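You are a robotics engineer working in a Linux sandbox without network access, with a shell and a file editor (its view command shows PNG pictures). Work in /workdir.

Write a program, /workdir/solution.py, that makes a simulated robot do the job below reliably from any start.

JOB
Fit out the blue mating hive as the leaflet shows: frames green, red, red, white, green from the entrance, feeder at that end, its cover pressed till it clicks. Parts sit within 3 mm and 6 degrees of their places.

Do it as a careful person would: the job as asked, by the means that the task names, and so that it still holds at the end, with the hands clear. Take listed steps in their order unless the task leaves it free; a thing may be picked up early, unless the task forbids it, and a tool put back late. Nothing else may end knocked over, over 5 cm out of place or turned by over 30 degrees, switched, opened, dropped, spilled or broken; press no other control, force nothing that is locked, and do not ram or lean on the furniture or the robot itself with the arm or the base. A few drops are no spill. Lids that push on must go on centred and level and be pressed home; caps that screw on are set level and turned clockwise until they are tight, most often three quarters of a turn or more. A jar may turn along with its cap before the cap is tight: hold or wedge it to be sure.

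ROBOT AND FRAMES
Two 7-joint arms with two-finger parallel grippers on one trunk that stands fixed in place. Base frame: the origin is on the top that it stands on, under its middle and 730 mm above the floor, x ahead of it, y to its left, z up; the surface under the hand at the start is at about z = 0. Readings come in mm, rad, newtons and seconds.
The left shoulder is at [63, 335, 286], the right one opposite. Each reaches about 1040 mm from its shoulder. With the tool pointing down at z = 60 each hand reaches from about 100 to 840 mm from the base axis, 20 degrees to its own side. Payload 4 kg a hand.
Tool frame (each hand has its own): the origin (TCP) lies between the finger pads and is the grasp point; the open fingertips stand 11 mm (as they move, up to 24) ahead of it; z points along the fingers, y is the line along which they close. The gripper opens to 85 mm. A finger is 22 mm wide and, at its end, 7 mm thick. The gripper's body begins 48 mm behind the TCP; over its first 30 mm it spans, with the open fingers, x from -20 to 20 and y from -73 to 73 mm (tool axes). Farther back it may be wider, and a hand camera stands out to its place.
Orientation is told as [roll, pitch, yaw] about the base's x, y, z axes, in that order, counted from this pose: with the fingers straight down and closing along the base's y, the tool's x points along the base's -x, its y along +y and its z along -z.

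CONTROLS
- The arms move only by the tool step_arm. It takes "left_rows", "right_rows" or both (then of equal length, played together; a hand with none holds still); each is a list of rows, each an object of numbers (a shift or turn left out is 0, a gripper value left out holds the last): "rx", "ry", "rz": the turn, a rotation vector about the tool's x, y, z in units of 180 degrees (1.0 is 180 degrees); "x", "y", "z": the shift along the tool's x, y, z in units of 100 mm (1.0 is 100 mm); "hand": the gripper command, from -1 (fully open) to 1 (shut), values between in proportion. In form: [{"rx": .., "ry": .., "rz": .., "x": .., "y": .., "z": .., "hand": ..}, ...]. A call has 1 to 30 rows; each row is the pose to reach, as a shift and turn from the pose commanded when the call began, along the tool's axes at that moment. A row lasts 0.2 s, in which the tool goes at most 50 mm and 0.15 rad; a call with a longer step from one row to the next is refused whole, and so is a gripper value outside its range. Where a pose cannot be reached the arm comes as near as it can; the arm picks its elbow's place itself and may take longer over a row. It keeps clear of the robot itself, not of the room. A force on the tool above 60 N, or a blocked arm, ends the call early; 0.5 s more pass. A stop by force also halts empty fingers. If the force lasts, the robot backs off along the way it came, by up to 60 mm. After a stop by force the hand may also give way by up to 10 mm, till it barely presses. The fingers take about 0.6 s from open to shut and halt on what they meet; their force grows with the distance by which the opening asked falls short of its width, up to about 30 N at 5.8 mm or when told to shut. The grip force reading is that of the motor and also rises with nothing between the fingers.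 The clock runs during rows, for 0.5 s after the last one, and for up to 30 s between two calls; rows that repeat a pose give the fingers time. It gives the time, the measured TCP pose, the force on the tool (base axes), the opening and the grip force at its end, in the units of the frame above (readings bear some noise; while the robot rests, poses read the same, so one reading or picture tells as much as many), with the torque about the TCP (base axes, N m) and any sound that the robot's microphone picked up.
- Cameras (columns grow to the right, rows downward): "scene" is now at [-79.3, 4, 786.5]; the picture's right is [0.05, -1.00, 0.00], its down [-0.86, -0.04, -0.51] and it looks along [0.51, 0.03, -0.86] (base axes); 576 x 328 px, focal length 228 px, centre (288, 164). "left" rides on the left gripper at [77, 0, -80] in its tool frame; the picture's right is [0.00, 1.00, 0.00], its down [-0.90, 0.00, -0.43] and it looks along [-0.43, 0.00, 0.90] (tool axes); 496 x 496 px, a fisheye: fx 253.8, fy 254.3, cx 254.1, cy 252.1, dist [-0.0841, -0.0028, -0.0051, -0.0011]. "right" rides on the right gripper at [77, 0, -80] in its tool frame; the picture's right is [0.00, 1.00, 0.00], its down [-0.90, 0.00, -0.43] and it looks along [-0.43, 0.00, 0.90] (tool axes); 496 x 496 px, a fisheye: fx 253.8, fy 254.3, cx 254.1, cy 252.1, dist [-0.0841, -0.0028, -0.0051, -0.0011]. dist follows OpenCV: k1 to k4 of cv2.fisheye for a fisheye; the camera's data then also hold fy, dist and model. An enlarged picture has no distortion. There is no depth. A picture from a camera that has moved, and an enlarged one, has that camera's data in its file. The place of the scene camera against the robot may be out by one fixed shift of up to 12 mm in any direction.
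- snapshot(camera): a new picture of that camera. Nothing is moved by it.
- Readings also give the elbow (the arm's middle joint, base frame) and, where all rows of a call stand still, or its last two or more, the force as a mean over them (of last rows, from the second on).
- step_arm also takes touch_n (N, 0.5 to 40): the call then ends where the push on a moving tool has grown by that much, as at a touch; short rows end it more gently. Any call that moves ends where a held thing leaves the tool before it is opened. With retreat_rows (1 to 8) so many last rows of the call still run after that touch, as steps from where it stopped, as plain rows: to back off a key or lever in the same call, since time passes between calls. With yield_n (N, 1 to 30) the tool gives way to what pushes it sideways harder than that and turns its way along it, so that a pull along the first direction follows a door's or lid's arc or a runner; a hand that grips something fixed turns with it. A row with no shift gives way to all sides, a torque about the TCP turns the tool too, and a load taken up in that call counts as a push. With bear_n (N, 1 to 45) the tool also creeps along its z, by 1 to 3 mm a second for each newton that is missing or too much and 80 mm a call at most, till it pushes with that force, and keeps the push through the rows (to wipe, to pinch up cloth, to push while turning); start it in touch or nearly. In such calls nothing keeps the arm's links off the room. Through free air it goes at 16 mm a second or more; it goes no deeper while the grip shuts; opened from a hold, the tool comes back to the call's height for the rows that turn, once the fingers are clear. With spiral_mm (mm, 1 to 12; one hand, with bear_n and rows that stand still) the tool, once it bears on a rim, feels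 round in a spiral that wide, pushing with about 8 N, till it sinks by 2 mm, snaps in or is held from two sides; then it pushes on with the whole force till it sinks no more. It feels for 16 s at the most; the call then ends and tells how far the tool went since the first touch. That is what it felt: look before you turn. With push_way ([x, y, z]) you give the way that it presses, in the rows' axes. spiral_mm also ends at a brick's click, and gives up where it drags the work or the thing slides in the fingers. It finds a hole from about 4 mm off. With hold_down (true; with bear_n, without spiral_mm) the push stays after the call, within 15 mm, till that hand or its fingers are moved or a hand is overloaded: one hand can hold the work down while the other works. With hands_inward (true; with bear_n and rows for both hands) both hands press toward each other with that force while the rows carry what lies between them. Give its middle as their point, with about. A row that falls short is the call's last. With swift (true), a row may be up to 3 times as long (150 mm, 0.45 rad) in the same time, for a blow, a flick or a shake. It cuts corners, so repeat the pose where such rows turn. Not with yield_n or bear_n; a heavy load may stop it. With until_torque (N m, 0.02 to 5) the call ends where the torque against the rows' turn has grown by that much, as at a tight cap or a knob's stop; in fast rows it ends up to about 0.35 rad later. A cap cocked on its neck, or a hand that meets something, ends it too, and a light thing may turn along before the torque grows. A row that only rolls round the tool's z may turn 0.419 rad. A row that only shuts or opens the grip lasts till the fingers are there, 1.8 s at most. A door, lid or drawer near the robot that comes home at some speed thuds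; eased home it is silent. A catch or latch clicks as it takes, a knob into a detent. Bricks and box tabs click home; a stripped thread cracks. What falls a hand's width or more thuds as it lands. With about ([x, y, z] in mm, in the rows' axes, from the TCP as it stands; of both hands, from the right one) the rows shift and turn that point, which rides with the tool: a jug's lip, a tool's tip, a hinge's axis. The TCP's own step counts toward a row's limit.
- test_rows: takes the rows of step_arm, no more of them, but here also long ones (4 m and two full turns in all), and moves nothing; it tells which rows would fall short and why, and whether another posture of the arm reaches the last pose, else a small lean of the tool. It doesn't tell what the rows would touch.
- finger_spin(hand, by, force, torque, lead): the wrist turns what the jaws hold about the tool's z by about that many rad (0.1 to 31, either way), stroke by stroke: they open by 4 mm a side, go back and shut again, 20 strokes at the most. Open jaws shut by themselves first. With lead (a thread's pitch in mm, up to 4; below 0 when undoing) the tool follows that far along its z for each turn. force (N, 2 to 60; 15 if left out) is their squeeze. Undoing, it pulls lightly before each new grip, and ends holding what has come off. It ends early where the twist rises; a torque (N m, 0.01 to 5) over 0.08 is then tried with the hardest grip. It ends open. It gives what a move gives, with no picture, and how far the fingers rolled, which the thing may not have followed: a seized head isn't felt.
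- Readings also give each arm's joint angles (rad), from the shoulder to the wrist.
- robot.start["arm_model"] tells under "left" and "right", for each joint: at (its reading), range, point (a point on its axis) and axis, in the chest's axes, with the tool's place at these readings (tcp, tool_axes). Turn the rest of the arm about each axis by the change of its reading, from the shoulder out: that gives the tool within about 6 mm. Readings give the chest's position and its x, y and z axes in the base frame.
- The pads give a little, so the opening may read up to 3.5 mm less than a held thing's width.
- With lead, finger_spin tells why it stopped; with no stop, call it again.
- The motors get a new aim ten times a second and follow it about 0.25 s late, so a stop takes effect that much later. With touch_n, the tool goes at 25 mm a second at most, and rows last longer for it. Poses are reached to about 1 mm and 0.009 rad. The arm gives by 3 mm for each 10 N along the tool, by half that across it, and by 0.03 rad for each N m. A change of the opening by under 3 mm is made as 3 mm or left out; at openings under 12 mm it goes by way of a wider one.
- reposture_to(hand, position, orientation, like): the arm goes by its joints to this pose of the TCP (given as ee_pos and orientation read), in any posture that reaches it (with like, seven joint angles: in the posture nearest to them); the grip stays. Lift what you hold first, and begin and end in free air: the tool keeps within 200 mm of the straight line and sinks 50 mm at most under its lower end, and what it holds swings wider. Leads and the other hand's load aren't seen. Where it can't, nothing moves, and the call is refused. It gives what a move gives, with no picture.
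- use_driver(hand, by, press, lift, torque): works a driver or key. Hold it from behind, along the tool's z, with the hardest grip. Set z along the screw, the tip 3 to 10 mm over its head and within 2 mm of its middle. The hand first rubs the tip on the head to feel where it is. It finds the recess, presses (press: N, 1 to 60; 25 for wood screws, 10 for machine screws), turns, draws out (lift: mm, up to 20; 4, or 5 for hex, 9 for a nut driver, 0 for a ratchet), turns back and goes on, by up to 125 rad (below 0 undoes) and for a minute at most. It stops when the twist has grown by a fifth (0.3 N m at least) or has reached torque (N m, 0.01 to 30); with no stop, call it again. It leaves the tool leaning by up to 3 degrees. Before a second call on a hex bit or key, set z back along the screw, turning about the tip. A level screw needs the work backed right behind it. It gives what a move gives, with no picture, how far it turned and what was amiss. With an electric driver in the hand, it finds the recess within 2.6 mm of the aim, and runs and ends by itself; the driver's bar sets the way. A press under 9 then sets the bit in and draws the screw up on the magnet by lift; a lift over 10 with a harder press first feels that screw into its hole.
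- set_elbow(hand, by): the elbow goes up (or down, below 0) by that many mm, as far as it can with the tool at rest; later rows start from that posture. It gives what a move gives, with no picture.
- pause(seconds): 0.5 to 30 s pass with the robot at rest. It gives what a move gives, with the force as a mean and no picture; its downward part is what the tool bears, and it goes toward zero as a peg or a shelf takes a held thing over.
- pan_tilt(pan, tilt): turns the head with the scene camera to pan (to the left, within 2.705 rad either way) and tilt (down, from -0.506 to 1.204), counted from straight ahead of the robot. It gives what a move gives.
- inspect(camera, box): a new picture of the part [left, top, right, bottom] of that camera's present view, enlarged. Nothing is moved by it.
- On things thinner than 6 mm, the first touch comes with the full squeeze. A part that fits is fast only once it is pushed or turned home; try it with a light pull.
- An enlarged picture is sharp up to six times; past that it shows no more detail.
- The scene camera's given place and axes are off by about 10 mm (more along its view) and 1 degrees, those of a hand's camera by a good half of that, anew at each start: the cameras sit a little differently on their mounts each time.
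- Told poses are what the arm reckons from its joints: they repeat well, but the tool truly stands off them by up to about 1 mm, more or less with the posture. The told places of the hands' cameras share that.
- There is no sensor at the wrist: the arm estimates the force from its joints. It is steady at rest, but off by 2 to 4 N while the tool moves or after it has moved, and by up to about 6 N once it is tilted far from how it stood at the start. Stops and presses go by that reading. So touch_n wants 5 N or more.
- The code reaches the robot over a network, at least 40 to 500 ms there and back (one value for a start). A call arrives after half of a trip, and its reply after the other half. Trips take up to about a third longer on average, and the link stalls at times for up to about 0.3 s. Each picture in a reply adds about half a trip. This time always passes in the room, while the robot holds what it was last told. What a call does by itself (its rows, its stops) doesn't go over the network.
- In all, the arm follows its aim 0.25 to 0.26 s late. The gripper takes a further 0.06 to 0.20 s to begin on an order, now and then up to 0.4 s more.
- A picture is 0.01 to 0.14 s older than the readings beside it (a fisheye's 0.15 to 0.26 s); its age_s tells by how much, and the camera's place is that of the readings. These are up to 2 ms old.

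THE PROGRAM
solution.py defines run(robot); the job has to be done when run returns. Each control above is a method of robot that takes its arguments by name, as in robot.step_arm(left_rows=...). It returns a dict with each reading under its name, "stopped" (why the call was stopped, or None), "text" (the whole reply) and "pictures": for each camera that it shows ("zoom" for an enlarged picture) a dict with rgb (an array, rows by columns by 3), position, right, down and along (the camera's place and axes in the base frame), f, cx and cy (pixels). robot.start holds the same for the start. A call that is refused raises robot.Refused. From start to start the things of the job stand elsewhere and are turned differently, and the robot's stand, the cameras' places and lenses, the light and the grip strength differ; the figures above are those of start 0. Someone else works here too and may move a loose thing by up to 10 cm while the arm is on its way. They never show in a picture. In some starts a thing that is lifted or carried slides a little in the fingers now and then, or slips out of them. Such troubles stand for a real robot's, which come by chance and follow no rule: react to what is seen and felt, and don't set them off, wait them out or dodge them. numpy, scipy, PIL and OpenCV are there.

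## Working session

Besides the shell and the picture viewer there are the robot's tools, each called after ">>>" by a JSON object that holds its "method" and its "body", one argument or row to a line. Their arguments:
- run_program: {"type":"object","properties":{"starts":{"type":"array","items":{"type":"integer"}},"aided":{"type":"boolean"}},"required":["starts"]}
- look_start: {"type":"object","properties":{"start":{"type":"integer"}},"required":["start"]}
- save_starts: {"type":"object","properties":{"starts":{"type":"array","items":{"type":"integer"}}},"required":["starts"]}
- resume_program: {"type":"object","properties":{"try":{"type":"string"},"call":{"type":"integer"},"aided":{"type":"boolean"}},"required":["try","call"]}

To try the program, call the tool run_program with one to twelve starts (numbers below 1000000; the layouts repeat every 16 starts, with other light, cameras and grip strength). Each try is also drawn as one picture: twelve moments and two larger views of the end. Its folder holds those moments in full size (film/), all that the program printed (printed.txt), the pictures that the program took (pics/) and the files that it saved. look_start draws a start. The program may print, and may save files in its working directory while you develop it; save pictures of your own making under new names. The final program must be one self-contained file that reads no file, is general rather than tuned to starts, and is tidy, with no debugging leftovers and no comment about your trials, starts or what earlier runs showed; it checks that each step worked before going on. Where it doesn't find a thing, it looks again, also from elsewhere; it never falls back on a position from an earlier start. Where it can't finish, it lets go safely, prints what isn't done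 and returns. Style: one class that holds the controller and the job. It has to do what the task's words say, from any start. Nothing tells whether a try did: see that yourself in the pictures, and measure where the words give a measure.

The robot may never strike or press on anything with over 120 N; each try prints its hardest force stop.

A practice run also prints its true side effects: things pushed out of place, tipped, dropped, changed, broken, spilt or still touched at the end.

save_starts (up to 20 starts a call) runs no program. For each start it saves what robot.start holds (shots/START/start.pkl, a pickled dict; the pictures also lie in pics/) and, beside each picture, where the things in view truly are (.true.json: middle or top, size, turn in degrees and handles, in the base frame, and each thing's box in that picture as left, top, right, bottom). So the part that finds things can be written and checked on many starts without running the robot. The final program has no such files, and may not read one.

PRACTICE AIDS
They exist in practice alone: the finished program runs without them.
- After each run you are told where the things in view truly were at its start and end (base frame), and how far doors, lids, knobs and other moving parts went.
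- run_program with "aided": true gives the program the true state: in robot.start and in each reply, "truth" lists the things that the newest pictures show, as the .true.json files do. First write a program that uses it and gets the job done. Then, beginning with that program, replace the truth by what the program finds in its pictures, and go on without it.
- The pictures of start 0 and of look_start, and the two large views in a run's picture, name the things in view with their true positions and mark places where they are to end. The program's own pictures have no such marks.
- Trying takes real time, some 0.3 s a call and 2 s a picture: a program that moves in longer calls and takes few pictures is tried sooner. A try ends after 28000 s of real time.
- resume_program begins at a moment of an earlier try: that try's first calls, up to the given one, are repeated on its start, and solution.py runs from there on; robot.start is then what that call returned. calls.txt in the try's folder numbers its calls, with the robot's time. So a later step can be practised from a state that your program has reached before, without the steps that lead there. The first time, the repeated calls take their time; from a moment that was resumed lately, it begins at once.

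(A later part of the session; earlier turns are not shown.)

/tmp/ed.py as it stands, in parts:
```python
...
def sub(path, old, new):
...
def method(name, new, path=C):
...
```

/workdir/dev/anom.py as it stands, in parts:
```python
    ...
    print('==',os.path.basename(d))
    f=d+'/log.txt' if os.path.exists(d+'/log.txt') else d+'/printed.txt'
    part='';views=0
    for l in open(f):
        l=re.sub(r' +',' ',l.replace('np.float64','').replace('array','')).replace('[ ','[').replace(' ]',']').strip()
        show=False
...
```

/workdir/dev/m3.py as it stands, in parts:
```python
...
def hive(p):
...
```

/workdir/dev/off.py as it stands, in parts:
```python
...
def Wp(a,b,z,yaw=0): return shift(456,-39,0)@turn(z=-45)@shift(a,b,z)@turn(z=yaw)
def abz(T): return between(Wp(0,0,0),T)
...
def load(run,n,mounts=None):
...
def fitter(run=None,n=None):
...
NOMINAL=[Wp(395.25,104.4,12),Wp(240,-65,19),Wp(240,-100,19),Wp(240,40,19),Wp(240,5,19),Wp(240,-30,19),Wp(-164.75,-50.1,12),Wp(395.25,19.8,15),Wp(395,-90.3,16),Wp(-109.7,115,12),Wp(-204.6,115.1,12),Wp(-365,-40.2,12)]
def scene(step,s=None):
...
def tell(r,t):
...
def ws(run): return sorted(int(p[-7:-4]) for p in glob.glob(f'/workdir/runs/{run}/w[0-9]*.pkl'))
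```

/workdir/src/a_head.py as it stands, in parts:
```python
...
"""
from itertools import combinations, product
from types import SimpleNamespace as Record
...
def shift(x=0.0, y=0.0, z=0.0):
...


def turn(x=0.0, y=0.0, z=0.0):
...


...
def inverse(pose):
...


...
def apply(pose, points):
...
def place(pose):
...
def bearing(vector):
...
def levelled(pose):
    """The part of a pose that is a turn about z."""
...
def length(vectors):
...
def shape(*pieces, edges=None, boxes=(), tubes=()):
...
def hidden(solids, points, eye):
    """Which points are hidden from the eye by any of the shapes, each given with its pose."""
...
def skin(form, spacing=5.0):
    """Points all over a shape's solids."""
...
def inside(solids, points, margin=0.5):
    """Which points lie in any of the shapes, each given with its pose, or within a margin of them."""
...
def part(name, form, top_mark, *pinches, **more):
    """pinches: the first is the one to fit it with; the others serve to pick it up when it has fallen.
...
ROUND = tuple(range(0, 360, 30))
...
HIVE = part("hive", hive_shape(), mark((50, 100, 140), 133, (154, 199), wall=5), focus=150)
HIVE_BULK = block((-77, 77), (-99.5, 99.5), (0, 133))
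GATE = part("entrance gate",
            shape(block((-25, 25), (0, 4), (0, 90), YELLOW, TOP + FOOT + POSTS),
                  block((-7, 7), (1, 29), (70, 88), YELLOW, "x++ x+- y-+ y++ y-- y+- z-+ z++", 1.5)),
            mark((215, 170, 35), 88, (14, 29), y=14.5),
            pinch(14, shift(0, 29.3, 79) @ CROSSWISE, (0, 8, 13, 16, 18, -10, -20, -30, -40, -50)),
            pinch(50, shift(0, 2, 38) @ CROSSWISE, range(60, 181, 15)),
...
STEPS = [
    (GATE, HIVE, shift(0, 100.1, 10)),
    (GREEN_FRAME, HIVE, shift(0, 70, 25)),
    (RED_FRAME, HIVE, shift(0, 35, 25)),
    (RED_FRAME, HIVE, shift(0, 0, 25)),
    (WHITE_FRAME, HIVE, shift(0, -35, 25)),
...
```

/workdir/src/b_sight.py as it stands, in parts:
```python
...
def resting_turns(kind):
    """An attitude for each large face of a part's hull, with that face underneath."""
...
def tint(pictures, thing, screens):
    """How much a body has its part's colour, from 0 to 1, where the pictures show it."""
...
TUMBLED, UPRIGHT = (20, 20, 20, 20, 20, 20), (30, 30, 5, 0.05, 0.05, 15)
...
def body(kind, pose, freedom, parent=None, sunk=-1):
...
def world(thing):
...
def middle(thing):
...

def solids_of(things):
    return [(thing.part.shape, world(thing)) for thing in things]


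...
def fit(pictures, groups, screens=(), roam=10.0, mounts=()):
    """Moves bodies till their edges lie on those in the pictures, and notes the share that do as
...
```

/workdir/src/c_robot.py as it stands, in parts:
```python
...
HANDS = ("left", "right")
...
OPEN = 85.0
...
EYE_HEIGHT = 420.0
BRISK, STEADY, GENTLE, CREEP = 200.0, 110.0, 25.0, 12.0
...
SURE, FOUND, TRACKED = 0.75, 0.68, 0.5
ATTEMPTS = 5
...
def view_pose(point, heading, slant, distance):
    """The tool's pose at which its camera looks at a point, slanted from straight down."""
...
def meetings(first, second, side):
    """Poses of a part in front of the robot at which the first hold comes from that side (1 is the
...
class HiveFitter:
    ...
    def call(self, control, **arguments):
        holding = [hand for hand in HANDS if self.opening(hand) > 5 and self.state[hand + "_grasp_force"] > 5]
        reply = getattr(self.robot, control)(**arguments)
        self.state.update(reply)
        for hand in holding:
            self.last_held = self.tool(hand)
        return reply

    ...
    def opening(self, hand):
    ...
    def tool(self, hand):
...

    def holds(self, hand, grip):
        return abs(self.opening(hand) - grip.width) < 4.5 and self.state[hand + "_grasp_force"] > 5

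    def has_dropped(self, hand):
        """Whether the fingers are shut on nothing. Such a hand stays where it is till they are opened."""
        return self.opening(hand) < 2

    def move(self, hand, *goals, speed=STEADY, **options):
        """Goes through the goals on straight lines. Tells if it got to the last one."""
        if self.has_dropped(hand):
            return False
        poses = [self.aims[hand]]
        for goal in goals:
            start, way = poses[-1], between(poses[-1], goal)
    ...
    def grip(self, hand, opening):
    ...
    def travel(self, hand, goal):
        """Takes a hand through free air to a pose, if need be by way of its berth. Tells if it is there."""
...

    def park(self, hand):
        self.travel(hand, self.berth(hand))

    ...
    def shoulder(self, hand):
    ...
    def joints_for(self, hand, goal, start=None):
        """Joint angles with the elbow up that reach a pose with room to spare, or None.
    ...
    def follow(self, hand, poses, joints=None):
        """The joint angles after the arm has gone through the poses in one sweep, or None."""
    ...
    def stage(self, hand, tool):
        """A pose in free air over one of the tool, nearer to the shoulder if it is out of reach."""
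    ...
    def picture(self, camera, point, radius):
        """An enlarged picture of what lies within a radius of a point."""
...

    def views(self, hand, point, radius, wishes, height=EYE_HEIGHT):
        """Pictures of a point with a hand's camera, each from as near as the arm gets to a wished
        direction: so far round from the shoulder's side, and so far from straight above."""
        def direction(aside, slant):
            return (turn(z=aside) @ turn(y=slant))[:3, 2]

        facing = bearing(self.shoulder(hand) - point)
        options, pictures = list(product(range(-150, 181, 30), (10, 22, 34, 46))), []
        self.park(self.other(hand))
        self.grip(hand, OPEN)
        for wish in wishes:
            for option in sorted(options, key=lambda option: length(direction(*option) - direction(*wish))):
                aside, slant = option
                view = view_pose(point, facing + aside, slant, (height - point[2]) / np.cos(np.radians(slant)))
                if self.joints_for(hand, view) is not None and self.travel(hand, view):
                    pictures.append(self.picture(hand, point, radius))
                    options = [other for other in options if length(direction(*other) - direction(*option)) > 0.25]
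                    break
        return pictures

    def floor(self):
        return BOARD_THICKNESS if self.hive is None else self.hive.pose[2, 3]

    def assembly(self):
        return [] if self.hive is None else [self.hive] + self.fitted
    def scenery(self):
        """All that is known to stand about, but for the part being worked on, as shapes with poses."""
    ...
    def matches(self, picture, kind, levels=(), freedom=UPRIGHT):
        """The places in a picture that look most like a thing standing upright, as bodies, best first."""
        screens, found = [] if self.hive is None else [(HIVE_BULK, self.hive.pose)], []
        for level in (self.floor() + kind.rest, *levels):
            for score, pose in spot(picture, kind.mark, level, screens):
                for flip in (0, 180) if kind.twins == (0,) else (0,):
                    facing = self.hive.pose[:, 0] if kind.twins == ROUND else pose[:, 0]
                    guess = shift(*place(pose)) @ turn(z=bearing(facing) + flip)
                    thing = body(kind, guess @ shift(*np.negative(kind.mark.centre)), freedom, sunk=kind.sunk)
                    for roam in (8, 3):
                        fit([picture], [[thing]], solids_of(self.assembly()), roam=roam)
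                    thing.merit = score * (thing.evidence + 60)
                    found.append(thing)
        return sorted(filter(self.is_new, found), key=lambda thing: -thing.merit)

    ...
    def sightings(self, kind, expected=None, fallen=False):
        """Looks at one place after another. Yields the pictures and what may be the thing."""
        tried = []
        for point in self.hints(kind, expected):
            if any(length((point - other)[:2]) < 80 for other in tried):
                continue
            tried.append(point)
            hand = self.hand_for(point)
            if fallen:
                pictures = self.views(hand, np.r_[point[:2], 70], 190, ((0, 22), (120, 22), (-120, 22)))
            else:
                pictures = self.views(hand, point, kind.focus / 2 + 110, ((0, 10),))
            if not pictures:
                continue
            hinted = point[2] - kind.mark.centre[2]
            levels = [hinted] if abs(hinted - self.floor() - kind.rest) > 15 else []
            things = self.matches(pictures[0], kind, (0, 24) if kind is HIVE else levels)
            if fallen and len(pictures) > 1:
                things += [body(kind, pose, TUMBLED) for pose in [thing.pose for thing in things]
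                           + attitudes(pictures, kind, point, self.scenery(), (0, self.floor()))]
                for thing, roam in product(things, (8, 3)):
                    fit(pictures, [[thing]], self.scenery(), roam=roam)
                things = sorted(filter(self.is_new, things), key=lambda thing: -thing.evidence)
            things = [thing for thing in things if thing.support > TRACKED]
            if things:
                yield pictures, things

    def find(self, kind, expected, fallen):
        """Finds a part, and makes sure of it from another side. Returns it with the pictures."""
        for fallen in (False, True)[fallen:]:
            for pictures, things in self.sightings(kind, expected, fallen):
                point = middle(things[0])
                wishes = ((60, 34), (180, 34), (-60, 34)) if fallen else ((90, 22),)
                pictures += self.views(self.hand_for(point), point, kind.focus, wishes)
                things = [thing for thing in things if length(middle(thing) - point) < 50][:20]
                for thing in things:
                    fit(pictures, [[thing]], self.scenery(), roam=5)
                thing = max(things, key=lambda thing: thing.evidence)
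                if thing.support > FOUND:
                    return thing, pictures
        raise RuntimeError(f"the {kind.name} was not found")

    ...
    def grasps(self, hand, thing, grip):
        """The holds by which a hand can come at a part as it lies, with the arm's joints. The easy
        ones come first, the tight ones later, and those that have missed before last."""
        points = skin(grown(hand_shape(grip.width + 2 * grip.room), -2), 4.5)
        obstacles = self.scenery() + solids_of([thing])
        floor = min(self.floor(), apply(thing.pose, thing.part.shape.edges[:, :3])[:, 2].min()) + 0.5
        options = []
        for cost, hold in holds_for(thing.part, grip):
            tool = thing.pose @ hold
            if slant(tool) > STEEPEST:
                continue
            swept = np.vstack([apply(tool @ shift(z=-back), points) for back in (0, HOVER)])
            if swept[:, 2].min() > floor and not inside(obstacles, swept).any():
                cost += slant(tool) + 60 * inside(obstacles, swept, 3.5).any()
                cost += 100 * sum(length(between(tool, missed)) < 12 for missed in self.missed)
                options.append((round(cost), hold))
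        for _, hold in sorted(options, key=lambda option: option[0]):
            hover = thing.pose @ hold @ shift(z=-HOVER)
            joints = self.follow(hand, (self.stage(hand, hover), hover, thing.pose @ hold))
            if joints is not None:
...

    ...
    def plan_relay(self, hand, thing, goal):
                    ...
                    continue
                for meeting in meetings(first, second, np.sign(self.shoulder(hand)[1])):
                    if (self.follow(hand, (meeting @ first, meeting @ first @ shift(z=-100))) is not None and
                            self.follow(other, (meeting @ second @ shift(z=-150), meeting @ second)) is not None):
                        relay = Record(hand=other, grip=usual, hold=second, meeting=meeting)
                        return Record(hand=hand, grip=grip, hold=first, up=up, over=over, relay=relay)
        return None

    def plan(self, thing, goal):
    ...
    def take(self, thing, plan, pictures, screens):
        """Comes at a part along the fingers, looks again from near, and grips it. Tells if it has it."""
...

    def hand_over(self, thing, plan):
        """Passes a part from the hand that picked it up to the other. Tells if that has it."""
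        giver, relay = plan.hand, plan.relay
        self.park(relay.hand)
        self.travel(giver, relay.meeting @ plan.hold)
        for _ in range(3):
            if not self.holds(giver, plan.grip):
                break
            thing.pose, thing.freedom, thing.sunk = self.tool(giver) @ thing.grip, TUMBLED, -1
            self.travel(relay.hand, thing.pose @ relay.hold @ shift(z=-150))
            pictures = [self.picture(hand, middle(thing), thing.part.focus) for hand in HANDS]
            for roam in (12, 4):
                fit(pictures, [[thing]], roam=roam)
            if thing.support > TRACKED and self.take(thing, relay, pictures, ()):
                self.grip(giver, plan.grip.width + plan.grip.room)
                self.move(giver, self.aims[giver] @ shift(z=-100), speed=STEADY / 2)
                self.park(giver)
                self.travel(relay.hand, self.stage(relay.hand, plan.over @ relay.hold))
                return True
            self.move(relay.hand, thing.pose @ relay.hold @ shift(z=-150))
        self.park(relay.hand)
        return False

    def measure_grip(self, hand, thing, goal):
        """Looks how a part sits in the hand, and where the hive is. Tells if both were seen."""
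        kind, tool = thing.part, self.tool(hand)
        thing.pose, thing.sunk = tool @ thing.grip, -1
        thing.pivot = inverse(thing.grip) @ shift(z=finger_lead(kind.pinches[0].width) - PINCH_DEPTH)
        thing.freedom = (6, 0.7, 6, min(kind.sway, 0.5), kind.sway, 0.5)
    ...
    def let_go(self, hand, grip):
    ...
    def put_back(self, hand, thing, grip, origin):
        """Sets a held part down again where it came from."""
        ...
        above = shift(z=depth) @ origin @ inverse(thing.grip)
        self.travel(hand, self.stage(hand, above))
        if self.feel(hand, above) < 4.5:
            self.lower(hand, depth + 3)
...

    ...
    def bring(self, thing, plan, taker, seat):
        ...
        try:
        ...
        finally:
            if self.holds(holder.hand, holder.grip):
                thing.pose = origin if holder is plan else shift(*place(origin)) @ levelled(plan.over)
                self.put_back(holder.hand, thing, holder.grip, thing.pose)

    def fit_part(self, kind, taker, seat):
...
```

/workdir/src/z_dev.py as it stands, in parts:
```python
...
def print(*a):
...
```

```bash
cd /workdir; cat > /tmp/e2.py <<'EOF'
exec(open('/tmp/ed.py').read())
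sub(C,'''        holding = [hand for hand in HANDS if self.opening(hand) > 5 and self.state[hand + "_grasp_force"] > 5]
''','''        holding = list(filter(self.is_loaded, HANDS))
''')
sub(C,'''    def holds(self, hand, grip):
        return abs(self.opening(hand) - grip.width) < 4.5 and self.state[hand + "_grasp_force"] > 5

    def has_dropped(self, hand):
        """Whether the fingers are shut on nothing. Such a hand stays where it is till they are opened."""
        return self.opening(hand) < 2
''','''    def has_dropped(self, hand):
        """Whether the fingers are shut on nothing. Such a hand stays where it is till they are opened."""
        return self.opening(hand) < 2

    def is_loaded(self, hand):
        return self.state[hand + "_grasp_force"] > 5 and not self.has_dropped(hand)

    def holds(self, hand, grip):
        return self.is_loaded(hand) and abs(self.opening(hand) - grip.width) < 4.5
''')
method('views','''
    def views(self, hand, point, radius, wishes, height=EYE_HEIGHT):
        """Pictures of a point with a hand's camera, each with a clear view from as near as the arm gets
        to a wished direction: so far round from the shoulder's side, and so far from straight above."""
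        def direction(aside, slant):
            return (turn(z=facing + aside) @ turn(y=slant))[:3, 2]

        facing, around = bearing(self.shoulder(hand) - point), point + 15 * np.array([X, -X, Y, -Y, Z])
        cover = {option: hidden(self.scenery(), around, point + 400 * direction(*option)).mean()
                 for option in product(range(-150, 181, 30), (10, 22, 34, 46))}
        options, pictures = list(cover), []
        self.park(self.other(hand))
        self.grip(hand, OPEN)
        for wish in wishes:
            options.sort(key=lambda option: length(direction(*option) - direction(*wish)) + 0.8 * cover[option])
            for aside, slant in options:
                view = view_pose(point, facing + aside, slant, (height - point[2]) / np.cos(np.radians(slant)))
                if self.joints_for(hand, view) is not None and self.travel(hand, view):
                    pictures.append(self.picture(hand, point, radius))
                    options = [other for other in options
                               if length(direction(*other) - direction(aside, slant)) > 0.25]
                    break
        return pictures
''')
method('is_new','''
    def is_plausible(self, thing):
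        """Whether a body is none of those already known, and doesn't reach down through the table."""
        known = any(other.part is thing.part and length(middle(other) - middle(thing)) < 15
                    for other in self.fitted + self.stock)
        return not known and (thing.part is HIVE or foot_height(thing) > -5)
''')
sub(C,'sorted(filter(self.is_new, found)','sorted(filter(self.is_plausible, found)')
sub(C,'''                for thing, roam in product(things, (8, 3)):
                    fit(pictures, [[thing]], self.scenery(), roam=roam)
                things = sorted(filter(self.is_new, things), key=lambda thing: -thing.evidence)
            things = [thing for thing in things if thing.support > TRACKED]
''','''                for roam, count in ((8, 100), (5, 40), (3, 20)):
                    for thing in things[:count]:
                        fit(pictures, [[thing]], self.scenery(), roam=roam)
                    things = sorted(filter(self.is_plausible, things[:count]), key=lambda thing: -thing.support)
                things.sort(key=lambda thing: -thing.evidence)
            things = [thing for thing in things
                      if thing.support > TRACKED and tint(pictures, thing, self.scenery()) > 0.2]
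''')
sub(C,'''                things = [thing for thing in things if length(middle(thing) - point) < 50][:20]
                for thing in things:
                    fit(pictures, [[thing]], self.scenery(), roam=5)
                thing = max(things, key=lambda thing: thing.evidence)
                if thing.support > FOUND:
                    return thing, pictures
''','''                things = [thing for thing in things if length(middle(thing) - point) < 100]
                for thing in things:
                    fit(pictures, [[thing]], self.scenery(), roam=5)
                thing = max(filter(self.is_plausible, things), key=lambda thing: thing.evidence, default=None)
                if thing is not None and thing.support > FOUND:
                    if kind.twins == ROUND and abs(thing.pose[2, 2]) < 0.98:
                        thing.pose = thing.pose @ turn(z=bearing(thing.pose[2]))
                    return thing, pictures
''')
sub(B,'''def solids_of(things):''','''def foot_height(thing):
    return apply(world(thing), thing.part.shape.edges[:, :3])[:, 2].min()


def solids_of(things):''')
sub(C,'''min(self.floor(), apply(thing.pose, thing.part.shape.edges[:, :3])[:, 2].min()) + 0.5''','''min(self.floor(), foot_height(thing)) + 0.5''')

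# relay
sub(C,'''                for meeting in meetings(first, second, np.sign(self.shoulder(hand)[1])):
                    if (self.follow(hand, (meeting @ first, meeting @ first @ shift(z=-100))) is not None and
                            self.follow(other, (meeting @ second @ shift(z=-150), meeting @ second)) is not None):
                        relay = Record(hand=other, grip=usual, hold=second, meeting=meeting)
                        return Record(hand=hand, grip=grip, hold=first, up=up, over=over, relay=relay)
''','''                places = [pose for pose in meetings(first, second, np.sign(self.shoulder(hand)[1]))
                          if self.follow(hand, (pose @ first, pose @ first @ shift(z=-100))) is not None
                          and self.follow(other, (pose @ second @ shift(z=-150), pose @ second)) is not None]
                if places:
                    relay = Record(hand=other, grip=usual, hold=second, meetings=places)
                    return Record(hand=hand, grip=grip, hold=first, up=up, over=over, relay=relay)
''')
method('hand_over','''
    def hand_over(self, thing, plan):
        """Passes a part from the hand that picked it up to the other. Tells if that has it."""
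        giver, relay = plan.hand, plan.relay
        thing.freedom, thing.sunk = TUMBLED, -1
        for meeting in islice(cycle(relay.meetings), 2 * ATTEMPTS):
            self.park(relay.hand)
            if not (self.holds(giver, plan.grip) and self.travel(giver, meeting @ plan.hold)):
                continue
            thing.pose = self.tool(giver) @ thing.grip
            if not self.travel(relay.hand, thing.pose @ relay.hold @ shift(z=-150)):
                continue
            pictures = [self.picture(hand, middle(thing), thing.part.focus) for hand in HANDS]
            for roam in (12, 4):
                fit(pictures, [[thing]], roam=roam)
            if thing.support < TRACKED:
                continue
            thing.grip = inverse(self.tool(giver)) @ thing.pose
            if self.take(thing, relay, pictures, ()):
                self.grip(giver, plan.grip.width + plan.grip.room)
                self.move(giver, self.aims[giver] @ shift(z=-100), speed=STEADY / 2)
                self.park(giver)
                self.carry_over(relay.hand, plan.over @ relay.hold)
                return True
            self.move(relay.hand, thing.pose @ relay.hold @ shift(z=-150))
        self.park(relay.hand)
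        return False
''')
sub(C,'''    def park(self, hand):''','''    def carry_over(self, hand, tool):
        """Takes a hand to the free air over a pose."""
        high = self.stage(hand, tool)
        return self.travel(hand, high) or self.move(hand, high)

    def park(self, hand):''')
sub(C,'''        self.travel(hand, self.stage(hand, above))
''','''        self.carry_over(hand, above)
''')
sub(C,'''            if self.holds(holder.hand, holder.grip):
                thing.pose = origin if holder is plan else shift(*place(origin)) @ levelled(plan.over)
                self.put_back(holder.hand, thing, holder.grip, thing.pose)
''','''            if self.has_dropped(holder.hand):
                self.let_go(holder.hand, holder.grip)
            elif self.is_loaded(holder.hand):
                thing.pose = origin if holder is plan else shift(*place(origin)) @ levelled(plan.over)
                self.put_back(holder.hand, thing, holder.grip, thing.pose)
''')
sub(A,'from itertools import combinations, product','from itertools import combinations, cycle, islice, product')
EOF
python3 /tmp/e2.py
cat > dev/t.py <<'EOF'
exec(open('/workdir/dev/off.py').read())
def refind(run,w,ns,kind):
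    s=fitter(run,w); ps=[load(run,n) for n in ns]
    s.views=lambda *a: ps; s.hints=lambda k,e: [ps[0].point]
    t0=time.time()
    for _,th in s.sightings(kind,None,True):
        for t in th[:4]: print('%.2f'%t.support,t.evidence,abz(t.pose@shift(0,2,45))[:3],t.pose[2,:3],'tint %.2f'%tint(ps,t,s.scenery()))
    print(time.time()-t0)
run='016_start26'
refind(run,ws(run)[1],(56,58,60),GATE)
EOF
python3 dev/t.py
```

```text
0.85 254.0 [333.79  74.78  11.22] [-0.  1. -0.] tint 0.67
0.68 103.0 [334.69  77.32  23.27] [ 0.49 -0.87  0.03] tint 0.64
0.63 83.0 [336.04  76.04  27.4 ] [ 0.53 -0.85 -0.06] tint 0.63
0.62 77.0 [335.97  76.16  27.15] [-0.53 -0.85  0.06] tint 0.69
16.110608339309692
```

```bash
cd /workdir; cat > dev/mc.py <<'EOF'
exec(open('/workdir/dev/off.py').read())
step=int(sys.argv[1]); N=int(sys.argv[2]); rng=np.random.default_rng(1)
s,k,goal=scene(step)
RT=resting_turns(k); print(k.name,[np.round(r.as_matrix()[2],2).tolist() for r in RT])
pts=skin(k.shape,3); obst=s.scenery()+[(HIVE_BULK,s.hive.pose)]
res=[]
while len(res)<N:
    i=rng.integers(len(RT))
    if len(sys.argv)>3: i=int(rng.choice([int(c) for c in sys.argv[3]]))
    T=np.eye(4); T[:3,:3]=(Rotation.from_rotvec(Z*rng.uniform(0,6.283))*RT[i]).as_matrix()
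    c=place(NOMINAL[step])+(place(goal)-place(NOMINAL[step]))*rng.uniform(0,.3)+rng.normal(size=3)*35
    P=apply(T,pts); T=shift(*(c-P.mean(0))[:2],12-P[:,2].min())@T
    ab=abz(shift(*apply(T,pts).mean(0)))
    if inside(obst,apply(T,pts),.5).any() or abs(ab[1])>150 or abs(ab[0])>450: continue
    if k.twins==ROUND and abs(T[2,2])<.98: T=T@turn(z=bearing(T[2]))
    t=body(k,T,TUMBLED); t0=time.time()
    try: r=s.plan(t,goal); out=tell(r,t)[:8]+(r.relay and len(r.relay.meetings),)
    except RuntimeError: out=None
    res.append(out is not None); print(i,ab[:2].round(),'axis',round(bearing(inverse(Wp(0,0,0))[:3,:3]@T[:3,2])),out,'%.0fs'%(time.time()-t0),flush=True)
print(np.mean(res))
EOF
(timeout 550 python3 dev/mc.py 0 30 > /tmp/mc0.txt &) ; timeout 550 python3 dev/mc.py 7 25 > /tmp/mc7.txt; sleep 20; cat /tmp/mc0.txt /tmp/mc7.txt | sed 's/np.float64//g'
```

```text
entrance gate [[0.8, -0.6, 0.0], [0.0, 1.0, 0.0], [-0.0, -0.1, -1.0], [-0.0, -0.95, 0.32], [-0.8, -0.6, 0.0]]
2 [325.  93.] axis 117 None 1s
4 [282.  97.] axis -159 None 1s
2 [234. 141.] axis -167 ('right', 'RELAY', 'pinch', 1, 'yaw', -32, 'slant', (9.3), 5) 1s
2 [324.  96.] axis -4 None 1s
2 [268. 101.] axis 73 None 1s
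4 [309. 132.] axis 158 None 1s
3 [351.  38.] axis -102 None 1s
4 [356.  67.] axis 155 None 1s
4 [325. 133.] axis -14 None 1s
0 [266. 114.] axis -31 None 1s
4 [437.  55.] axis 91 None 1s
2 [316. 102.] axis 122 ('right', 'RELAY', 'pinch', 1, 'yaw', -103, 'slant', (5.7), 4) 1s
0 [400.  70.] axis -160 None 1s
2 [339.  88.] axis 113 None 1s
4 [411.  66.] axis 176 None 1s
2 [353. 103.] axis 9 ('right', 'RELAY', 'pinch', 1, 'yaw', 144, 'slant', (5.7), 4) 1s
0 [315.  98.] axis -5 None 1s
0 [351.  62.] axis -33 None 1s
3 [313. 120.] axis 7 None 1s
2 [319. 104.] axis -23 None 1s
4 [321. 108.] axis 12 None 1s
4 [304. 111.] axis -108 None 1s
1 [252. 133.] axis -148 ('right', 'RELAY', 'pinch', 2, 'yaw', 167, 'slant', (0.0), 12) 1s
3 [297.  97.] axis 166 None 1s
0 [276. 109.] axis -2 None 1s
2 [339. 134.] axis -68 ('right', 'RELAY', 'pinch', 1, 'yaw', 67, 'slant', (9.3), 5) 1s
0 [282. 131.] axis 47 None 1s
2 [335. 134.] axis 71 ('right', 'RELAY', 'pinch', 1, 'yaw', -154, 'slant', (5.7), 4) 1s
4 [333.  87.] axis 156 None 1s
3 [338.  88.] axis 112 None 1s
0.2
queen cage [[0.0, 0.0, 1.0], [-0.0, 0.0, -1.0], [-1.0, 0.0, 0.1], [-1.0, 0.0, 0.0]]
1 [325.   5.] axis 27 ('right', 'RELAY', 'pinch', 1, 'yaw', 132, 'slant', (15.0), 4) 3s
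1 [247. -64.] axis 38 ('right', 'RELAY', 'pinch', 1, 'yaw', -7, 'slant', (0.0), 6) 3s
1 [234.  36.] axis 103 ('right', 'RELAY', 'pinch', 1, 'yaw', -2, 'slant', (0.0), 6) 3s
1 [324.  -7.] axis -94 ('right', 'RELAY', 'pinch', 1, 'yaw', 131, 'slant', (15.0), 4) 3s
1 [353.  -9.] axis -132 ('right', 'RELAY', 'pinch', 1, 'yaw', 153, 'slant', (0.0), 6) 3s
3 [271.  -9.] axis -69 None 4s
1 [331. -41.] axis -7 ('right', 'RELAY', 'pinch', 1, 'yaw', 128, 'slant', (15.0), 4) 3s
0 [328. -54.] axis 0 None 5s
1 [260. -42.] axis -85 ('right', 'RELAY', 'pinch', 1, 'yaw', 140, 'slant', (0.0), 6) 3s
0 [361.  30.] axis 0 ('right', '', 'pinch', 0, 'yaw', -68, 'slant', (0.0), None) 1s
1 [268.  -2.] axis -17 ('right', 'RELAY', 'pinch', 1, 'yaw', 148, 'slant', (0.0), 6) 2s
0 [335.  25.] axis 0 ('right', '', 'pinch', 0, 'yaw', 144, 'slant', (6.0), None) 1s
0 [372.  23.] axis 0 ('right', '', 'pinch', 0, 'yaw', 145, 'slant', (0.0), None) 2s
0 [341.  27.] axis 0 ('right', '', 'pinch', 0, 'yaw', -34, 'slant', (0.0), None) 1s
1 [386.  -8.] axis -180 ('right', 'RELAY', 'pinch', 1, 'yaw', 45, 'slant', (0.0), 6) 3s
1 [307.  86.] axis -53 ('right', 'RELAY', 'pinch', 1, 'yaw', -128, 'slant', (0.0), 6) 4s
3 [356. -23.] axis 118 None 5s
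0 [325. -32.] axis 0 ('right', '', 'pinch', 0, 'yaw', 129, 'slant', (12.0), None) 1s
0 [325.  -7.] axis 0 ('right', '', 'pinch', 0, 'yaw', 144, 'slant', (12.0), None) 1s
0 [266.   9.] axis 0 ('right', '', 'pinch', 0, 'yaw', 140, 'slant', (0.0), None) 1s
2 [260.  53.] axis -173 None 4s
1 [320.  -1.] axis 175 None 6s
0 [323. -30.] axis 0 ('right', '', 'pinch', 0, 'yaw', 135, 'slant', (12.0), None) 1s
0 [348. -44.] axis 0 ('right', '', 'pinch', 0, 'yaw', 128, 'slant', (0.0), None) 1s
1 [393.  -6.] axis -113 ('right', 'RELAY', 'pinch', 1, 'yaw', -158, 'slant', (0.0), 6) 4s
0.8
```

```bash
cd /workdir; grep -B3 "NOTE FAILED" runs/016_*/log.txt | grep "FOUND\|FAILED" | sed 's/np.float64//g; s/  */ /g' | cut -c1-220; cat > dev/p2.py <<'EOF'
exec(open('/workdir/dev/off.py').read())
def replan(run,n):
    s=fitter(run,n); t=s.thing; k=t.part
    if k.twins==ROUND and abs(t.pose[2,2])<.98: t.pose=t.pose@turn(z=bearing(t.pose[2]))
    kind,tk,seat=[x for x in STEPS if x[0] is k][0]
    goal=world(next(x for x in s.assembly() if x.part is tk))@seat
    print(run,n,k.name,abz(t.pose@shift(*skin(k.shape).mean(0)))[:3],'up',t.pose[2,:3],'foot %.1f'%foot_height(t),[[len(list(s.grasps(h,t,g))) for g in k.pinches] for h in HANDS])
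    try: r=s.plan(t,goal); print('   ',*tell(r,t)[:8],r.relay and len(r.relay.meetings))
    except RuntimeError as e: print('   ',e)
for run in sys.argv[1:]:
  for d in sorted(glob.glob(f'/workdir/runs/{run}*')):
    r=d.split('/')[-1]
    for l in open(d+'/log.txt'):
        if 'FOUND' in l and 'fallen' in l: replan(r,int(l.split('#')[1].split()[0]))
EOF
python3 dev/p2.py 016 | sed 's/np.float64//g'
```

```text
runs/016_start24/log.txt- 859.5 FOUND queen cage #283 [273, 275, 277, 279, 281, 283] fallen sup 0.85 ev 254 [ 409.95 -36.3 14.4 88.18 -56.55 -117.81] cpu 14
runs/016_start24/log.txt: 859.5 NOTE FAILED the queen cage lies where no hand can take it
runs/016_start25/log.txt- 331.8 FOUND entrance gate #92 [84, 86, 88, 90, 92] fallen sup 0.87 ev 572 [365.86 55.9 10.75 66.41 73.62 74.15] cpu 17
runs/016_start25/log.txt: 331.8 NOTE FAILED the entrance gate lies where no hand can take it
runs/016_start25/log.txt- 776.1 FOUND crown board #245 [233, 235, 237, 241, 243, 245] fallen sup 0.89 ev 1009 [-73.23 -84.25 95.15 48.13 -48.21 -80.47] cpu 17
runs/016_start25/log.txt: 776.1 NOTE FAILED the crown board lies where no hand can take it
runs/016_start26/log.txt- 549.1 FOUND entrance gate #131 [120, 122, 124, 127, 129, 131] fallen sup 0.87 ev 143 [-212.83 -46. 15.4 -89.64 7.92 6.7 ] cpu 81
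runs/016_start26/log.txt: 549.1 NOTE FAILED the entrance gate lies where no hand can take it
runs/016_start27/log.txt- 509.4 FOUND green frame #167 [165, 167] sup 0.92 ev 141 [239.09 -63.23 19.64 0. 0. 179.62] cpu 0
runs/016_start27/log.txt: 509.4 NOTE FAILED the green frame lies where no hand can take it
runs/016_start27/log.txt: 924.6 NOTE FAILED the crown board would not go into its place
016_start24 68 entrance gate [219.48 125.16  27.18] up [-0.01 -0.94  0.34] foot 9.8 [[0, 0, 0], [0, 4, 0]]
    right RELAY pinch 1 yaw -42 slant 5.2 11
016_start24 148 green frame [241.04 -66.3   73.54] up [-0.   -0.01  1.  ] foot 21.1 [[2, 0], [20, 0]]
    right  pinch 0 yaw 135 slant 0.5 None
016_start24 213 crown board [-165.63  -52.56   16.07] up [-0. -0.  1.] foot 10.9 [[2], [8]]
    left  pinch 0 yaw 135 slant 0.2 None
016_start24 283 queen cage [379.02 -26.33  19.33] up [ 0.99 -0.    0.15] foot 8.0 [[0, 0], [0, 0]]
    the queen cage lies where no hand can take it
016_start24 315 feeder [395.92 -90.49  33.56] up [-0. -0.  1.] foot 22.1 [[0], [106]]
    right  pinch 0 yaw -135 slant 0.0 None
016_start24 381 bee guard [-110.23  114.32   23.38] up [ 0. -0.  1.] foot 11.1 [[88, 0], [88, 0]]
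    left  pinch 0 yaw -135 slant 0.0 None
016_start24 447 feeder cover [-165.7    96.41   19.35] up [0. 0. 1.] foot 14.5 [[22], [22]]
    left  pinch 0 yaw 84 slant 0.2 None
016_start24 512 roof [-362.19  -41.33   69.06] up [-0.  0.  1.] foot 10.4 [[0], [20]]
    right  pinch 0 yaw 44 slant 0.3 None
016_start25 92 entrance gate [417.63  61.53  15.56] up [0.01 1.   0.  ] foot 10.6 [[0, 0, 0], [0, 0, 0]]
    the entrance gate lies where no hand can take it
016_start25 122 green frame [241.11 -29.96  74.38] up [-0.  0.  1.] foot 21.9 [[6, 0], [30, 0]]
    right  pinch 0 yaw 135 slant 0.2 None
016_start25 188 crown board [-145.43  -40.01   16.88] up [-0. -0.  1.] foot 11.9 [[2], [8]]
    right  pinch 0 yaw -50 slant 0.1 None
016_start25 245 crown board [-78.1  -84.24  96.15] up [-0.    0.88  0.47] foot 11.8 [[0], [0]]
    the crown board lies where no hand can take it
016_start26 131 entrance gate [-212.88    6.09   10.82] up [-0.16 -0.99  0.  ] foot -12.5 [[0, 0, 0], [0, 0, 0]]
    the entrance gate lies where no hand can take it
016_start26 162 green frame [241.68 -68.46 126.06] up [ 0.61 -0.33  0.72] foot 50.6 [[0, 2], [20, 2]]
    right  pinch 0 yaw 150 slant 43.7 None
016_start26 227 crown board [-165.38  -50.22   15.51] up [-0.  0.  1.] foot 10.7 [[2], [8]]
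    left  pinch 0 yaw 133 slant 0.0 None
016_start26 293 queen cage [356.98   8.87  44.23] up [0.01 0.01 1.  ] foot 11.3 [[0, 0], [44, 0]]
    right  pinch 0 yaw -76 slant 0.7 None
016_start26 359 feeder [395.67 -89.88  33.27] up [-0. -0.  1.] foot 21.8 [[0], [106]]
    right  pinch 0 yaw -136 slant 0.0 None
016_start26 425 bee guard [ 31.82   7.3  159.13] up [0.   0.01 1.  ] foot 146.8 [[36, 0], [44, 0]]
    right  pinch 0 yaw 113 slant 0.5 None
016_start26 491 feeder cover [-166.17   97.11   18.91] up [-0. -0.  1.] foot 14.2 [[22], [22]]
    left  pinch 0 yaw 38 slant 0.0 None
016_start26 556 roof [-365.25  -40.14   69.02] up [0. 0. 1.] foot 10.7 [[0], [20]]
    right  pinch 0 yaw 41 slant 0.2 None
016_start26 574 roof [-311.56  -33.59   69.24] up [0. 0. 1.] foot 11.1 [[0], [20]]
    right  pinch 0 yaw 43 slant 0.1 None
016_start26 597 roof [-310.89  -29.63   69.27] up [-0.01  0.    1.  ] foot 10.8 [[0], [20]]
    right  pinch 0 yaw 41 slant 0.3 None
016_start26 620 roof [-310.85  -29.48   69.32] up [-0.01  0.    1.  ] foot 10.8 [[0], [20]]
    right  pinch 0 yaw 38 slant 0.3 None
016_start27 64 entrance gate [375.2  156.43  18.03] up [ 0.   -0.98 -0.19] foot -10.8 [[0, 0, 0], [0, 4, 0]]
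    right RELAY pinch 1 yaw 45 slant 25.8 11
016_start27 114 entrance gate [376.45 171.89  20.52] up [-0.   -0.98  0.19] foot 1.8 [[0, 0, 0], [0, 2, 0]]
    right RELAY pinch 1 yaw -135 slant 25.8 14
016_start27 200 crown board [-120.07  -45.29   17.69] up [-0.  0.  1.] foot 12.8 [[1], [8]]
    right  pinch 0 yaw -46 slant 0.1 None
016_start27 222 crown board [-120.15  -45.42   17.73] up [-0. -0.  1.] foot 12.9 [[1], [8]]
    right  pinch 0 yaw -46 slant 0.1 None
016_start27 244 crown board [-120.    -45.34   17.55] up [-0.  0.  1.] foot 12.8 [[1], [8]]
    right  pinch 0 yaw -46 slant 0.0 None
016_start27 266 crown board [-119.93  -45.35   17.4 ] up [-0.  0.  1.] foot 12.6 [[1], [8]]
    right  pinch 0 yaw -46 slant 0.0 None
```

```bash
cd /workdir; cat > /tmp/t.py <<'EOF'
exec(open('/workdir/dev/off.py').read())
s=fitter('016_start27',167); t=s.thing
print(abz(t.pose)); print([(x.part.name,abz(x.pose)) for x in s.stock]); print([abz(T)[:3] for f,T in s.holders]); print([(x.part.name,abz(world(x))) for x in s.assembly()])
print([[len(list(s.grasps(h,t,g))) for g in t.part.pinches] for h in HANDS])
near=[x for x in s.stock if length(middle(x)-middle(t))<120]
for roam in (10,4):
    fit(s.pics,[near],solids_of([t]),roam=roam)
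print([(x.part.name,round(x.support,2),abz(x.pose)) for x in near])
EOF
python3 /tmp/t.py; grep -h "align\|stock\|calibrated" runs/016_*/log.txt runs/015_*/log.txt | sed 's/np.float64//g; s/  */ /g' | cut -c1-330
```

```text
[239.09 -63.23  19.64   0.     0.   179.62]
[('red frame', array([ 189.98, -114.89,   19.74,    0.  ,   -0.  ,  179.9 ])), ('red frame', array([190.98,  21.99,  19.74,   0.  ,   0.  , 179.82])), ('white frame', array([190.39, -12.55,  19.81,   0.  ,  -0.  , 179.8 ])), ('green frame', array([190.13, -80.75,  19.73,   0.  ,  -0.  , 179.92])), ('crown board', array([-199.64,  -61.52,   12.07,   -0.01,    0.  ,   -0.01])), ('queen cage', array([343.47,   2.62,  15.75,  -0.  ,   0.  ,  -0.3 ])), ('bee guard', array([-146.37,   98.87,   12.71,    0.  ,   -0.  ,   -0.3 ])), ('feeder cover', array([-238.86,  100.86,   12.59,   -0.  ,    0.  ,   -0.3 ])), ('roof', array([-395.99,  -52.95,   11.99,    0.02,    0.  ,  179.72]))]
[array([190.51, -46.51,  19.74]), array([ 189.98, -114.89,   19.74]), array([190.98,  21.99,  19.74]), array([190.39, -12.55,  19.81]), array([190.13, -80.75,  19.73]), array([-199.64,  -61.52,   12.07]), array([343.47,   2.62,  15.75]), array([-146.37,   98.87,   12.71]), array([-238.86,  100.86,   12.59]), array([-395.99,  -52.95,   11.99]), array([394.52, 106.62,  11.82])]
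[('hive', array([ 29.72, -39.1 ,  13.05,  -0.01,   0.01,  -0.17])), ('entrance gate', array([29.19, 62.53, 23.03, -0.01,  0.01,  1.02]))]
[[0, 0], [0, 0]]
[('red frame', np.float64(0.23), array([ 178.51, -115.3 ,   19.76,    0.  ,   -0.  ,  179.31])), ('red frame', np.float64(0.41), array([179.48,  24.76,  19.74,  -0.  ,  -0.  , 179.89])), ('white frame', np.float64(0.11), array([193.26, -11.29,  19.94,   0.  ,  -0.  , 173.14])), ('green frame', np.float64(0.18), array([ 190.16,  -79.79,   19.69,   -0.  ,    0.  , -177.51]))]
 64.8 align right 0.88 [ 31. -40.79 12.37 -0.06 -0.01 0.52] [-2.87 1.09 3.65 0.29 0.55 -0.58] cpu 5
 109.4 align left 0.84 [ 29.33 -39.81 12.59 -0.07 -0.01 -0.39] [-3.21 -2.62 2.67 0.8 -0.06 0.96] cpu 5
 109.4 align scene 0.98 [ 30.11 -40.38 11.76 -0.09 -0.02 -0. ] [ 0.58 -6.69 4.93 -0.3 -0.51 0.59] cpu 3
 109.4 calibrated [ 30.14 -40.35 11.76 -0.09 -0.02 -0.02] [array([-3.89, -2.85, 3.43, 0.83, 0.07, 0.62]), array([-1.73, 1.16, 4.19, 0.35, 0.32, -0.08])]
 109.4 stock [('green frame', (0.95), 239.0, -66.0, 19.0), ('red frame', (0.97), 239.0, -101.0, 19.0), ('red frame', (0.94), 239.0, 39.0, 19.0), ('white frame', (0.96), 239.0, 4.0, 19.0), ('green frame', (0.96), 239.0, -30.0, 19.0), ('crown board', (0.99), -165.0, -51.0, 12.0), ('queen cage', (0.92), 396.0, 20.0, 15.0), ('bee gu
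 61.7 align right 0.89 [ 30.73 -39.77 13.49 -0. -0.01 -0.21] [ 0.98 0.16 7.51 0.38 -0.18 0.12] cpu 5
 104.0 align left 0.76 [ 29.59 -39.65 10.63 -0.02 0. 179.59] [ 3.12 4.43 13.12 -0.15 0.36 0.16] cpu 5
 104.0 align scene 0.97 [ 30.16 -39.74 12.13 0.01 -0.02 -0.06] [ -2.6 -4.23 -17.03 -0.75 1.19 -0.13] cpu 4
 104.0 calibrated [ 30.14 -39.77 12.13 -0.02 0. 179.88] [array([ 2.7 , 5.14, 11.66, -0.08, 0.45, -0.12]), array([ 1.06, -1.29, 8.85, 0.2 , -0.22, 0.03])]
 104.0 stock [('green frame', (0.97), 240.0, -30.0, 19.0), ('red frame', (0.98), 239.0, -100.0, 19.0), ('red frame', (0.96), 239.0, 40.0, 19.0), ('white frame', (0.96), 240.0, 5.0, 19.0), ('green frame', (0.95), 239.0, -65.0, 19.0), ('crown board', (0.97), -166.0, -50.0, 12.0), ('queen cage', (1.0), 396.0, 20.0, 15.0), ('bee gua
 58.2 align right 0.85 [ 30.25 -39.74 13.69 0.06 -0.01 -0.73] [-1.19 8.55 -1.24 -0.44 -0.23 0.99] cpu 4
 98.0 align left 0.83 [ 29.71 -39.65 9.21 0.04 -0.01 -0.34] [-4.24 0.28 -5.32 0.86 -0.37 0.37] cpu 5
 98.0 align scene 0.97 [ 29.96 -39.74 11.41 0.02 -0.01 -0.72] [-0.45 2.16 -6.52 0.49 -0.24 0.54] cpu 3
 98.0 calibrated [ 29.97 -39.73 11.41 0.02 -0.02 -0.76] [array([-3.63, 0.99, -7.41, 0.88, -0.47, 0.77]), array([-1.23, 7.61, 0.94, -0.48, -0.24, 1.02])]
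 98.0 stock [('green frame', (0.92), 239.0, -68.0, 18.0), ('red frame', (0.97), 238.0, -103.0, 19.0), ('red frame', (0.93), 240.0, 37.0, 19.0), ('white frame', (0.92), 240.0, 2.0, 19.0), ('green frame', (0.95), 239.0, -33.0, 19.0), ('crown board', (0.98), -166.0, -48.0, 12.0), ('queen cage', (0.83), 396.0, 16.0, 14.0), ('feeder 
 64.1 align right 0.85 [ 28.76 -38.15 10.5 0.01 0.02 0.09] [-1.2 6.5 -7.84 0.09 0.9 0.07] cpu 5
 108.5 align left 0.86 [ 30.06 -39.93 11.75 0.01 0.02 -0.51] [ -2.91 -3.49 -13.44 -0.2 0.34 -0.15] cpu 5
 108.5 align scene 0.59 [ 29.38 -39.05 12.81 -0. 0.04 -0.27] [-9.73 15.62 -3.93 1.03 0.03 -0.49] cpu 3
 108.5 calibrated [ 29.36 -39.06 12.82 0.01 0.02 -0.3 ] [array([ -3.31, -3.3 , -14.39, -0.24, 0.38, -0.34]), array([ -0.68, 7.19, -10.05, 0.07, 0.82, 0.45])]
 108.5 stock [('green frame', (0.96), 191.0, -47.0, 20.0), ('red frame', (0.99), 190.0, -115.0, 20.0), ('red frame', (0.97), 191.0, 22.0, 20.0), ('white frame', (0.94), 190.0, -13.0, 20.0), ('green frame', (0.93), 190.0, -81.0, 20.0), ('crown board', (0.9), -200.0, -62.0, 12.0), ('queen cage', (0.9), 343.0, 3.0, 16.0), ('bee gua
 63.8 align right 0.89 [ 31.04 -40.75 12.11 -0.02 -0.01 0.71] [-3.38 0.88 3.66 0.28 0.63 -0.75] cpu 6
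 109.0 align left 0.84 [ 29.27 -39.71 15.88 -0.05 -0.01 -0.88] [-2.64 -1.62 -0.42 0.84 -0.15 1.45] cpu 6
 109.0 align scene 0.98 [ 30.14 -40.37 11.63 -0.08 -0.02 0.11] [ 1.19 -6.93 5.28 -0.32 -0.54 0.51] cpu 3
 109.0 calibrated [ 30.16 -40.34 11.62 -0.07 -0.02 0.11] [array([-4.17, -3.05, 3.6 , 0.83, 0.13, 0.5 ]), array([-2.35, 0.85, 4.07, 0.31, 0.42, -0.2 ])]
 109.0 stock [('green frame', (0.93), 239.0, -65.0, 19.0), ('red frame', (0.97), 239.0, -100.0, 19.0), ('red frame', (0.93), 239.0, 40.0, 19.0), ('white frame', (0.94), 239.0, 5.0, 19.0), ('green frame', (0.95), 239.0, -30.0, 19.0), ('crown board', (0.98), -165.0, -51.0, 12.0), ('bee guard', (0.95), -110.0, 114.0, 12.0), ('feede
 56.5 align right 0.91 [ 29.98 -39.74 12.06 0. -0.01 -0.13] [ 11.5 -2.68 -10.25 0.14 -0.04 0.53] cpu 5
 97.4 align left 0.83 [ 29.15 -39.77 14.86 -0.01 -0.01 -0.46] [ 3.53 -1.88 -5.14 0.2 -0.44 0.27] cpu 6
 97.4 align scene 0.99 [ 29.56 -39.85 12.61 -0.02 0. -0.12] [-8.99 -2.25 -0.57 0.38 -0.15 0.11] cpu 3
 97.4 calibrated [ 29.58 -39.82 12.61 -0.03 -0.01 -0.24] [array([ 3.13, -2.7 , -3.02, 0.19, -0.37, 0.07]), array([ 11.76, -2.55, -10.75, 0.13, -0.09, 0.64])]
 97.4 stock [('green frame', (0.97), 239.0, -65.0, 20.0), ('red frame', (0.97), 238.0, -100.0, 20.0), ('red frame', (0.96), 239.0, 40.0, 20.0), ('white frame', (0.97), 239.0, 5.0, 20.0), ('green frame', (0.96), 238.0, -30.0, 20.0), ('crown board', (0.95), -166.0, -51.0, 13.0), ('queen cage', (0.92), 395.0, 20.0, 16.0), ('feeder 
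```

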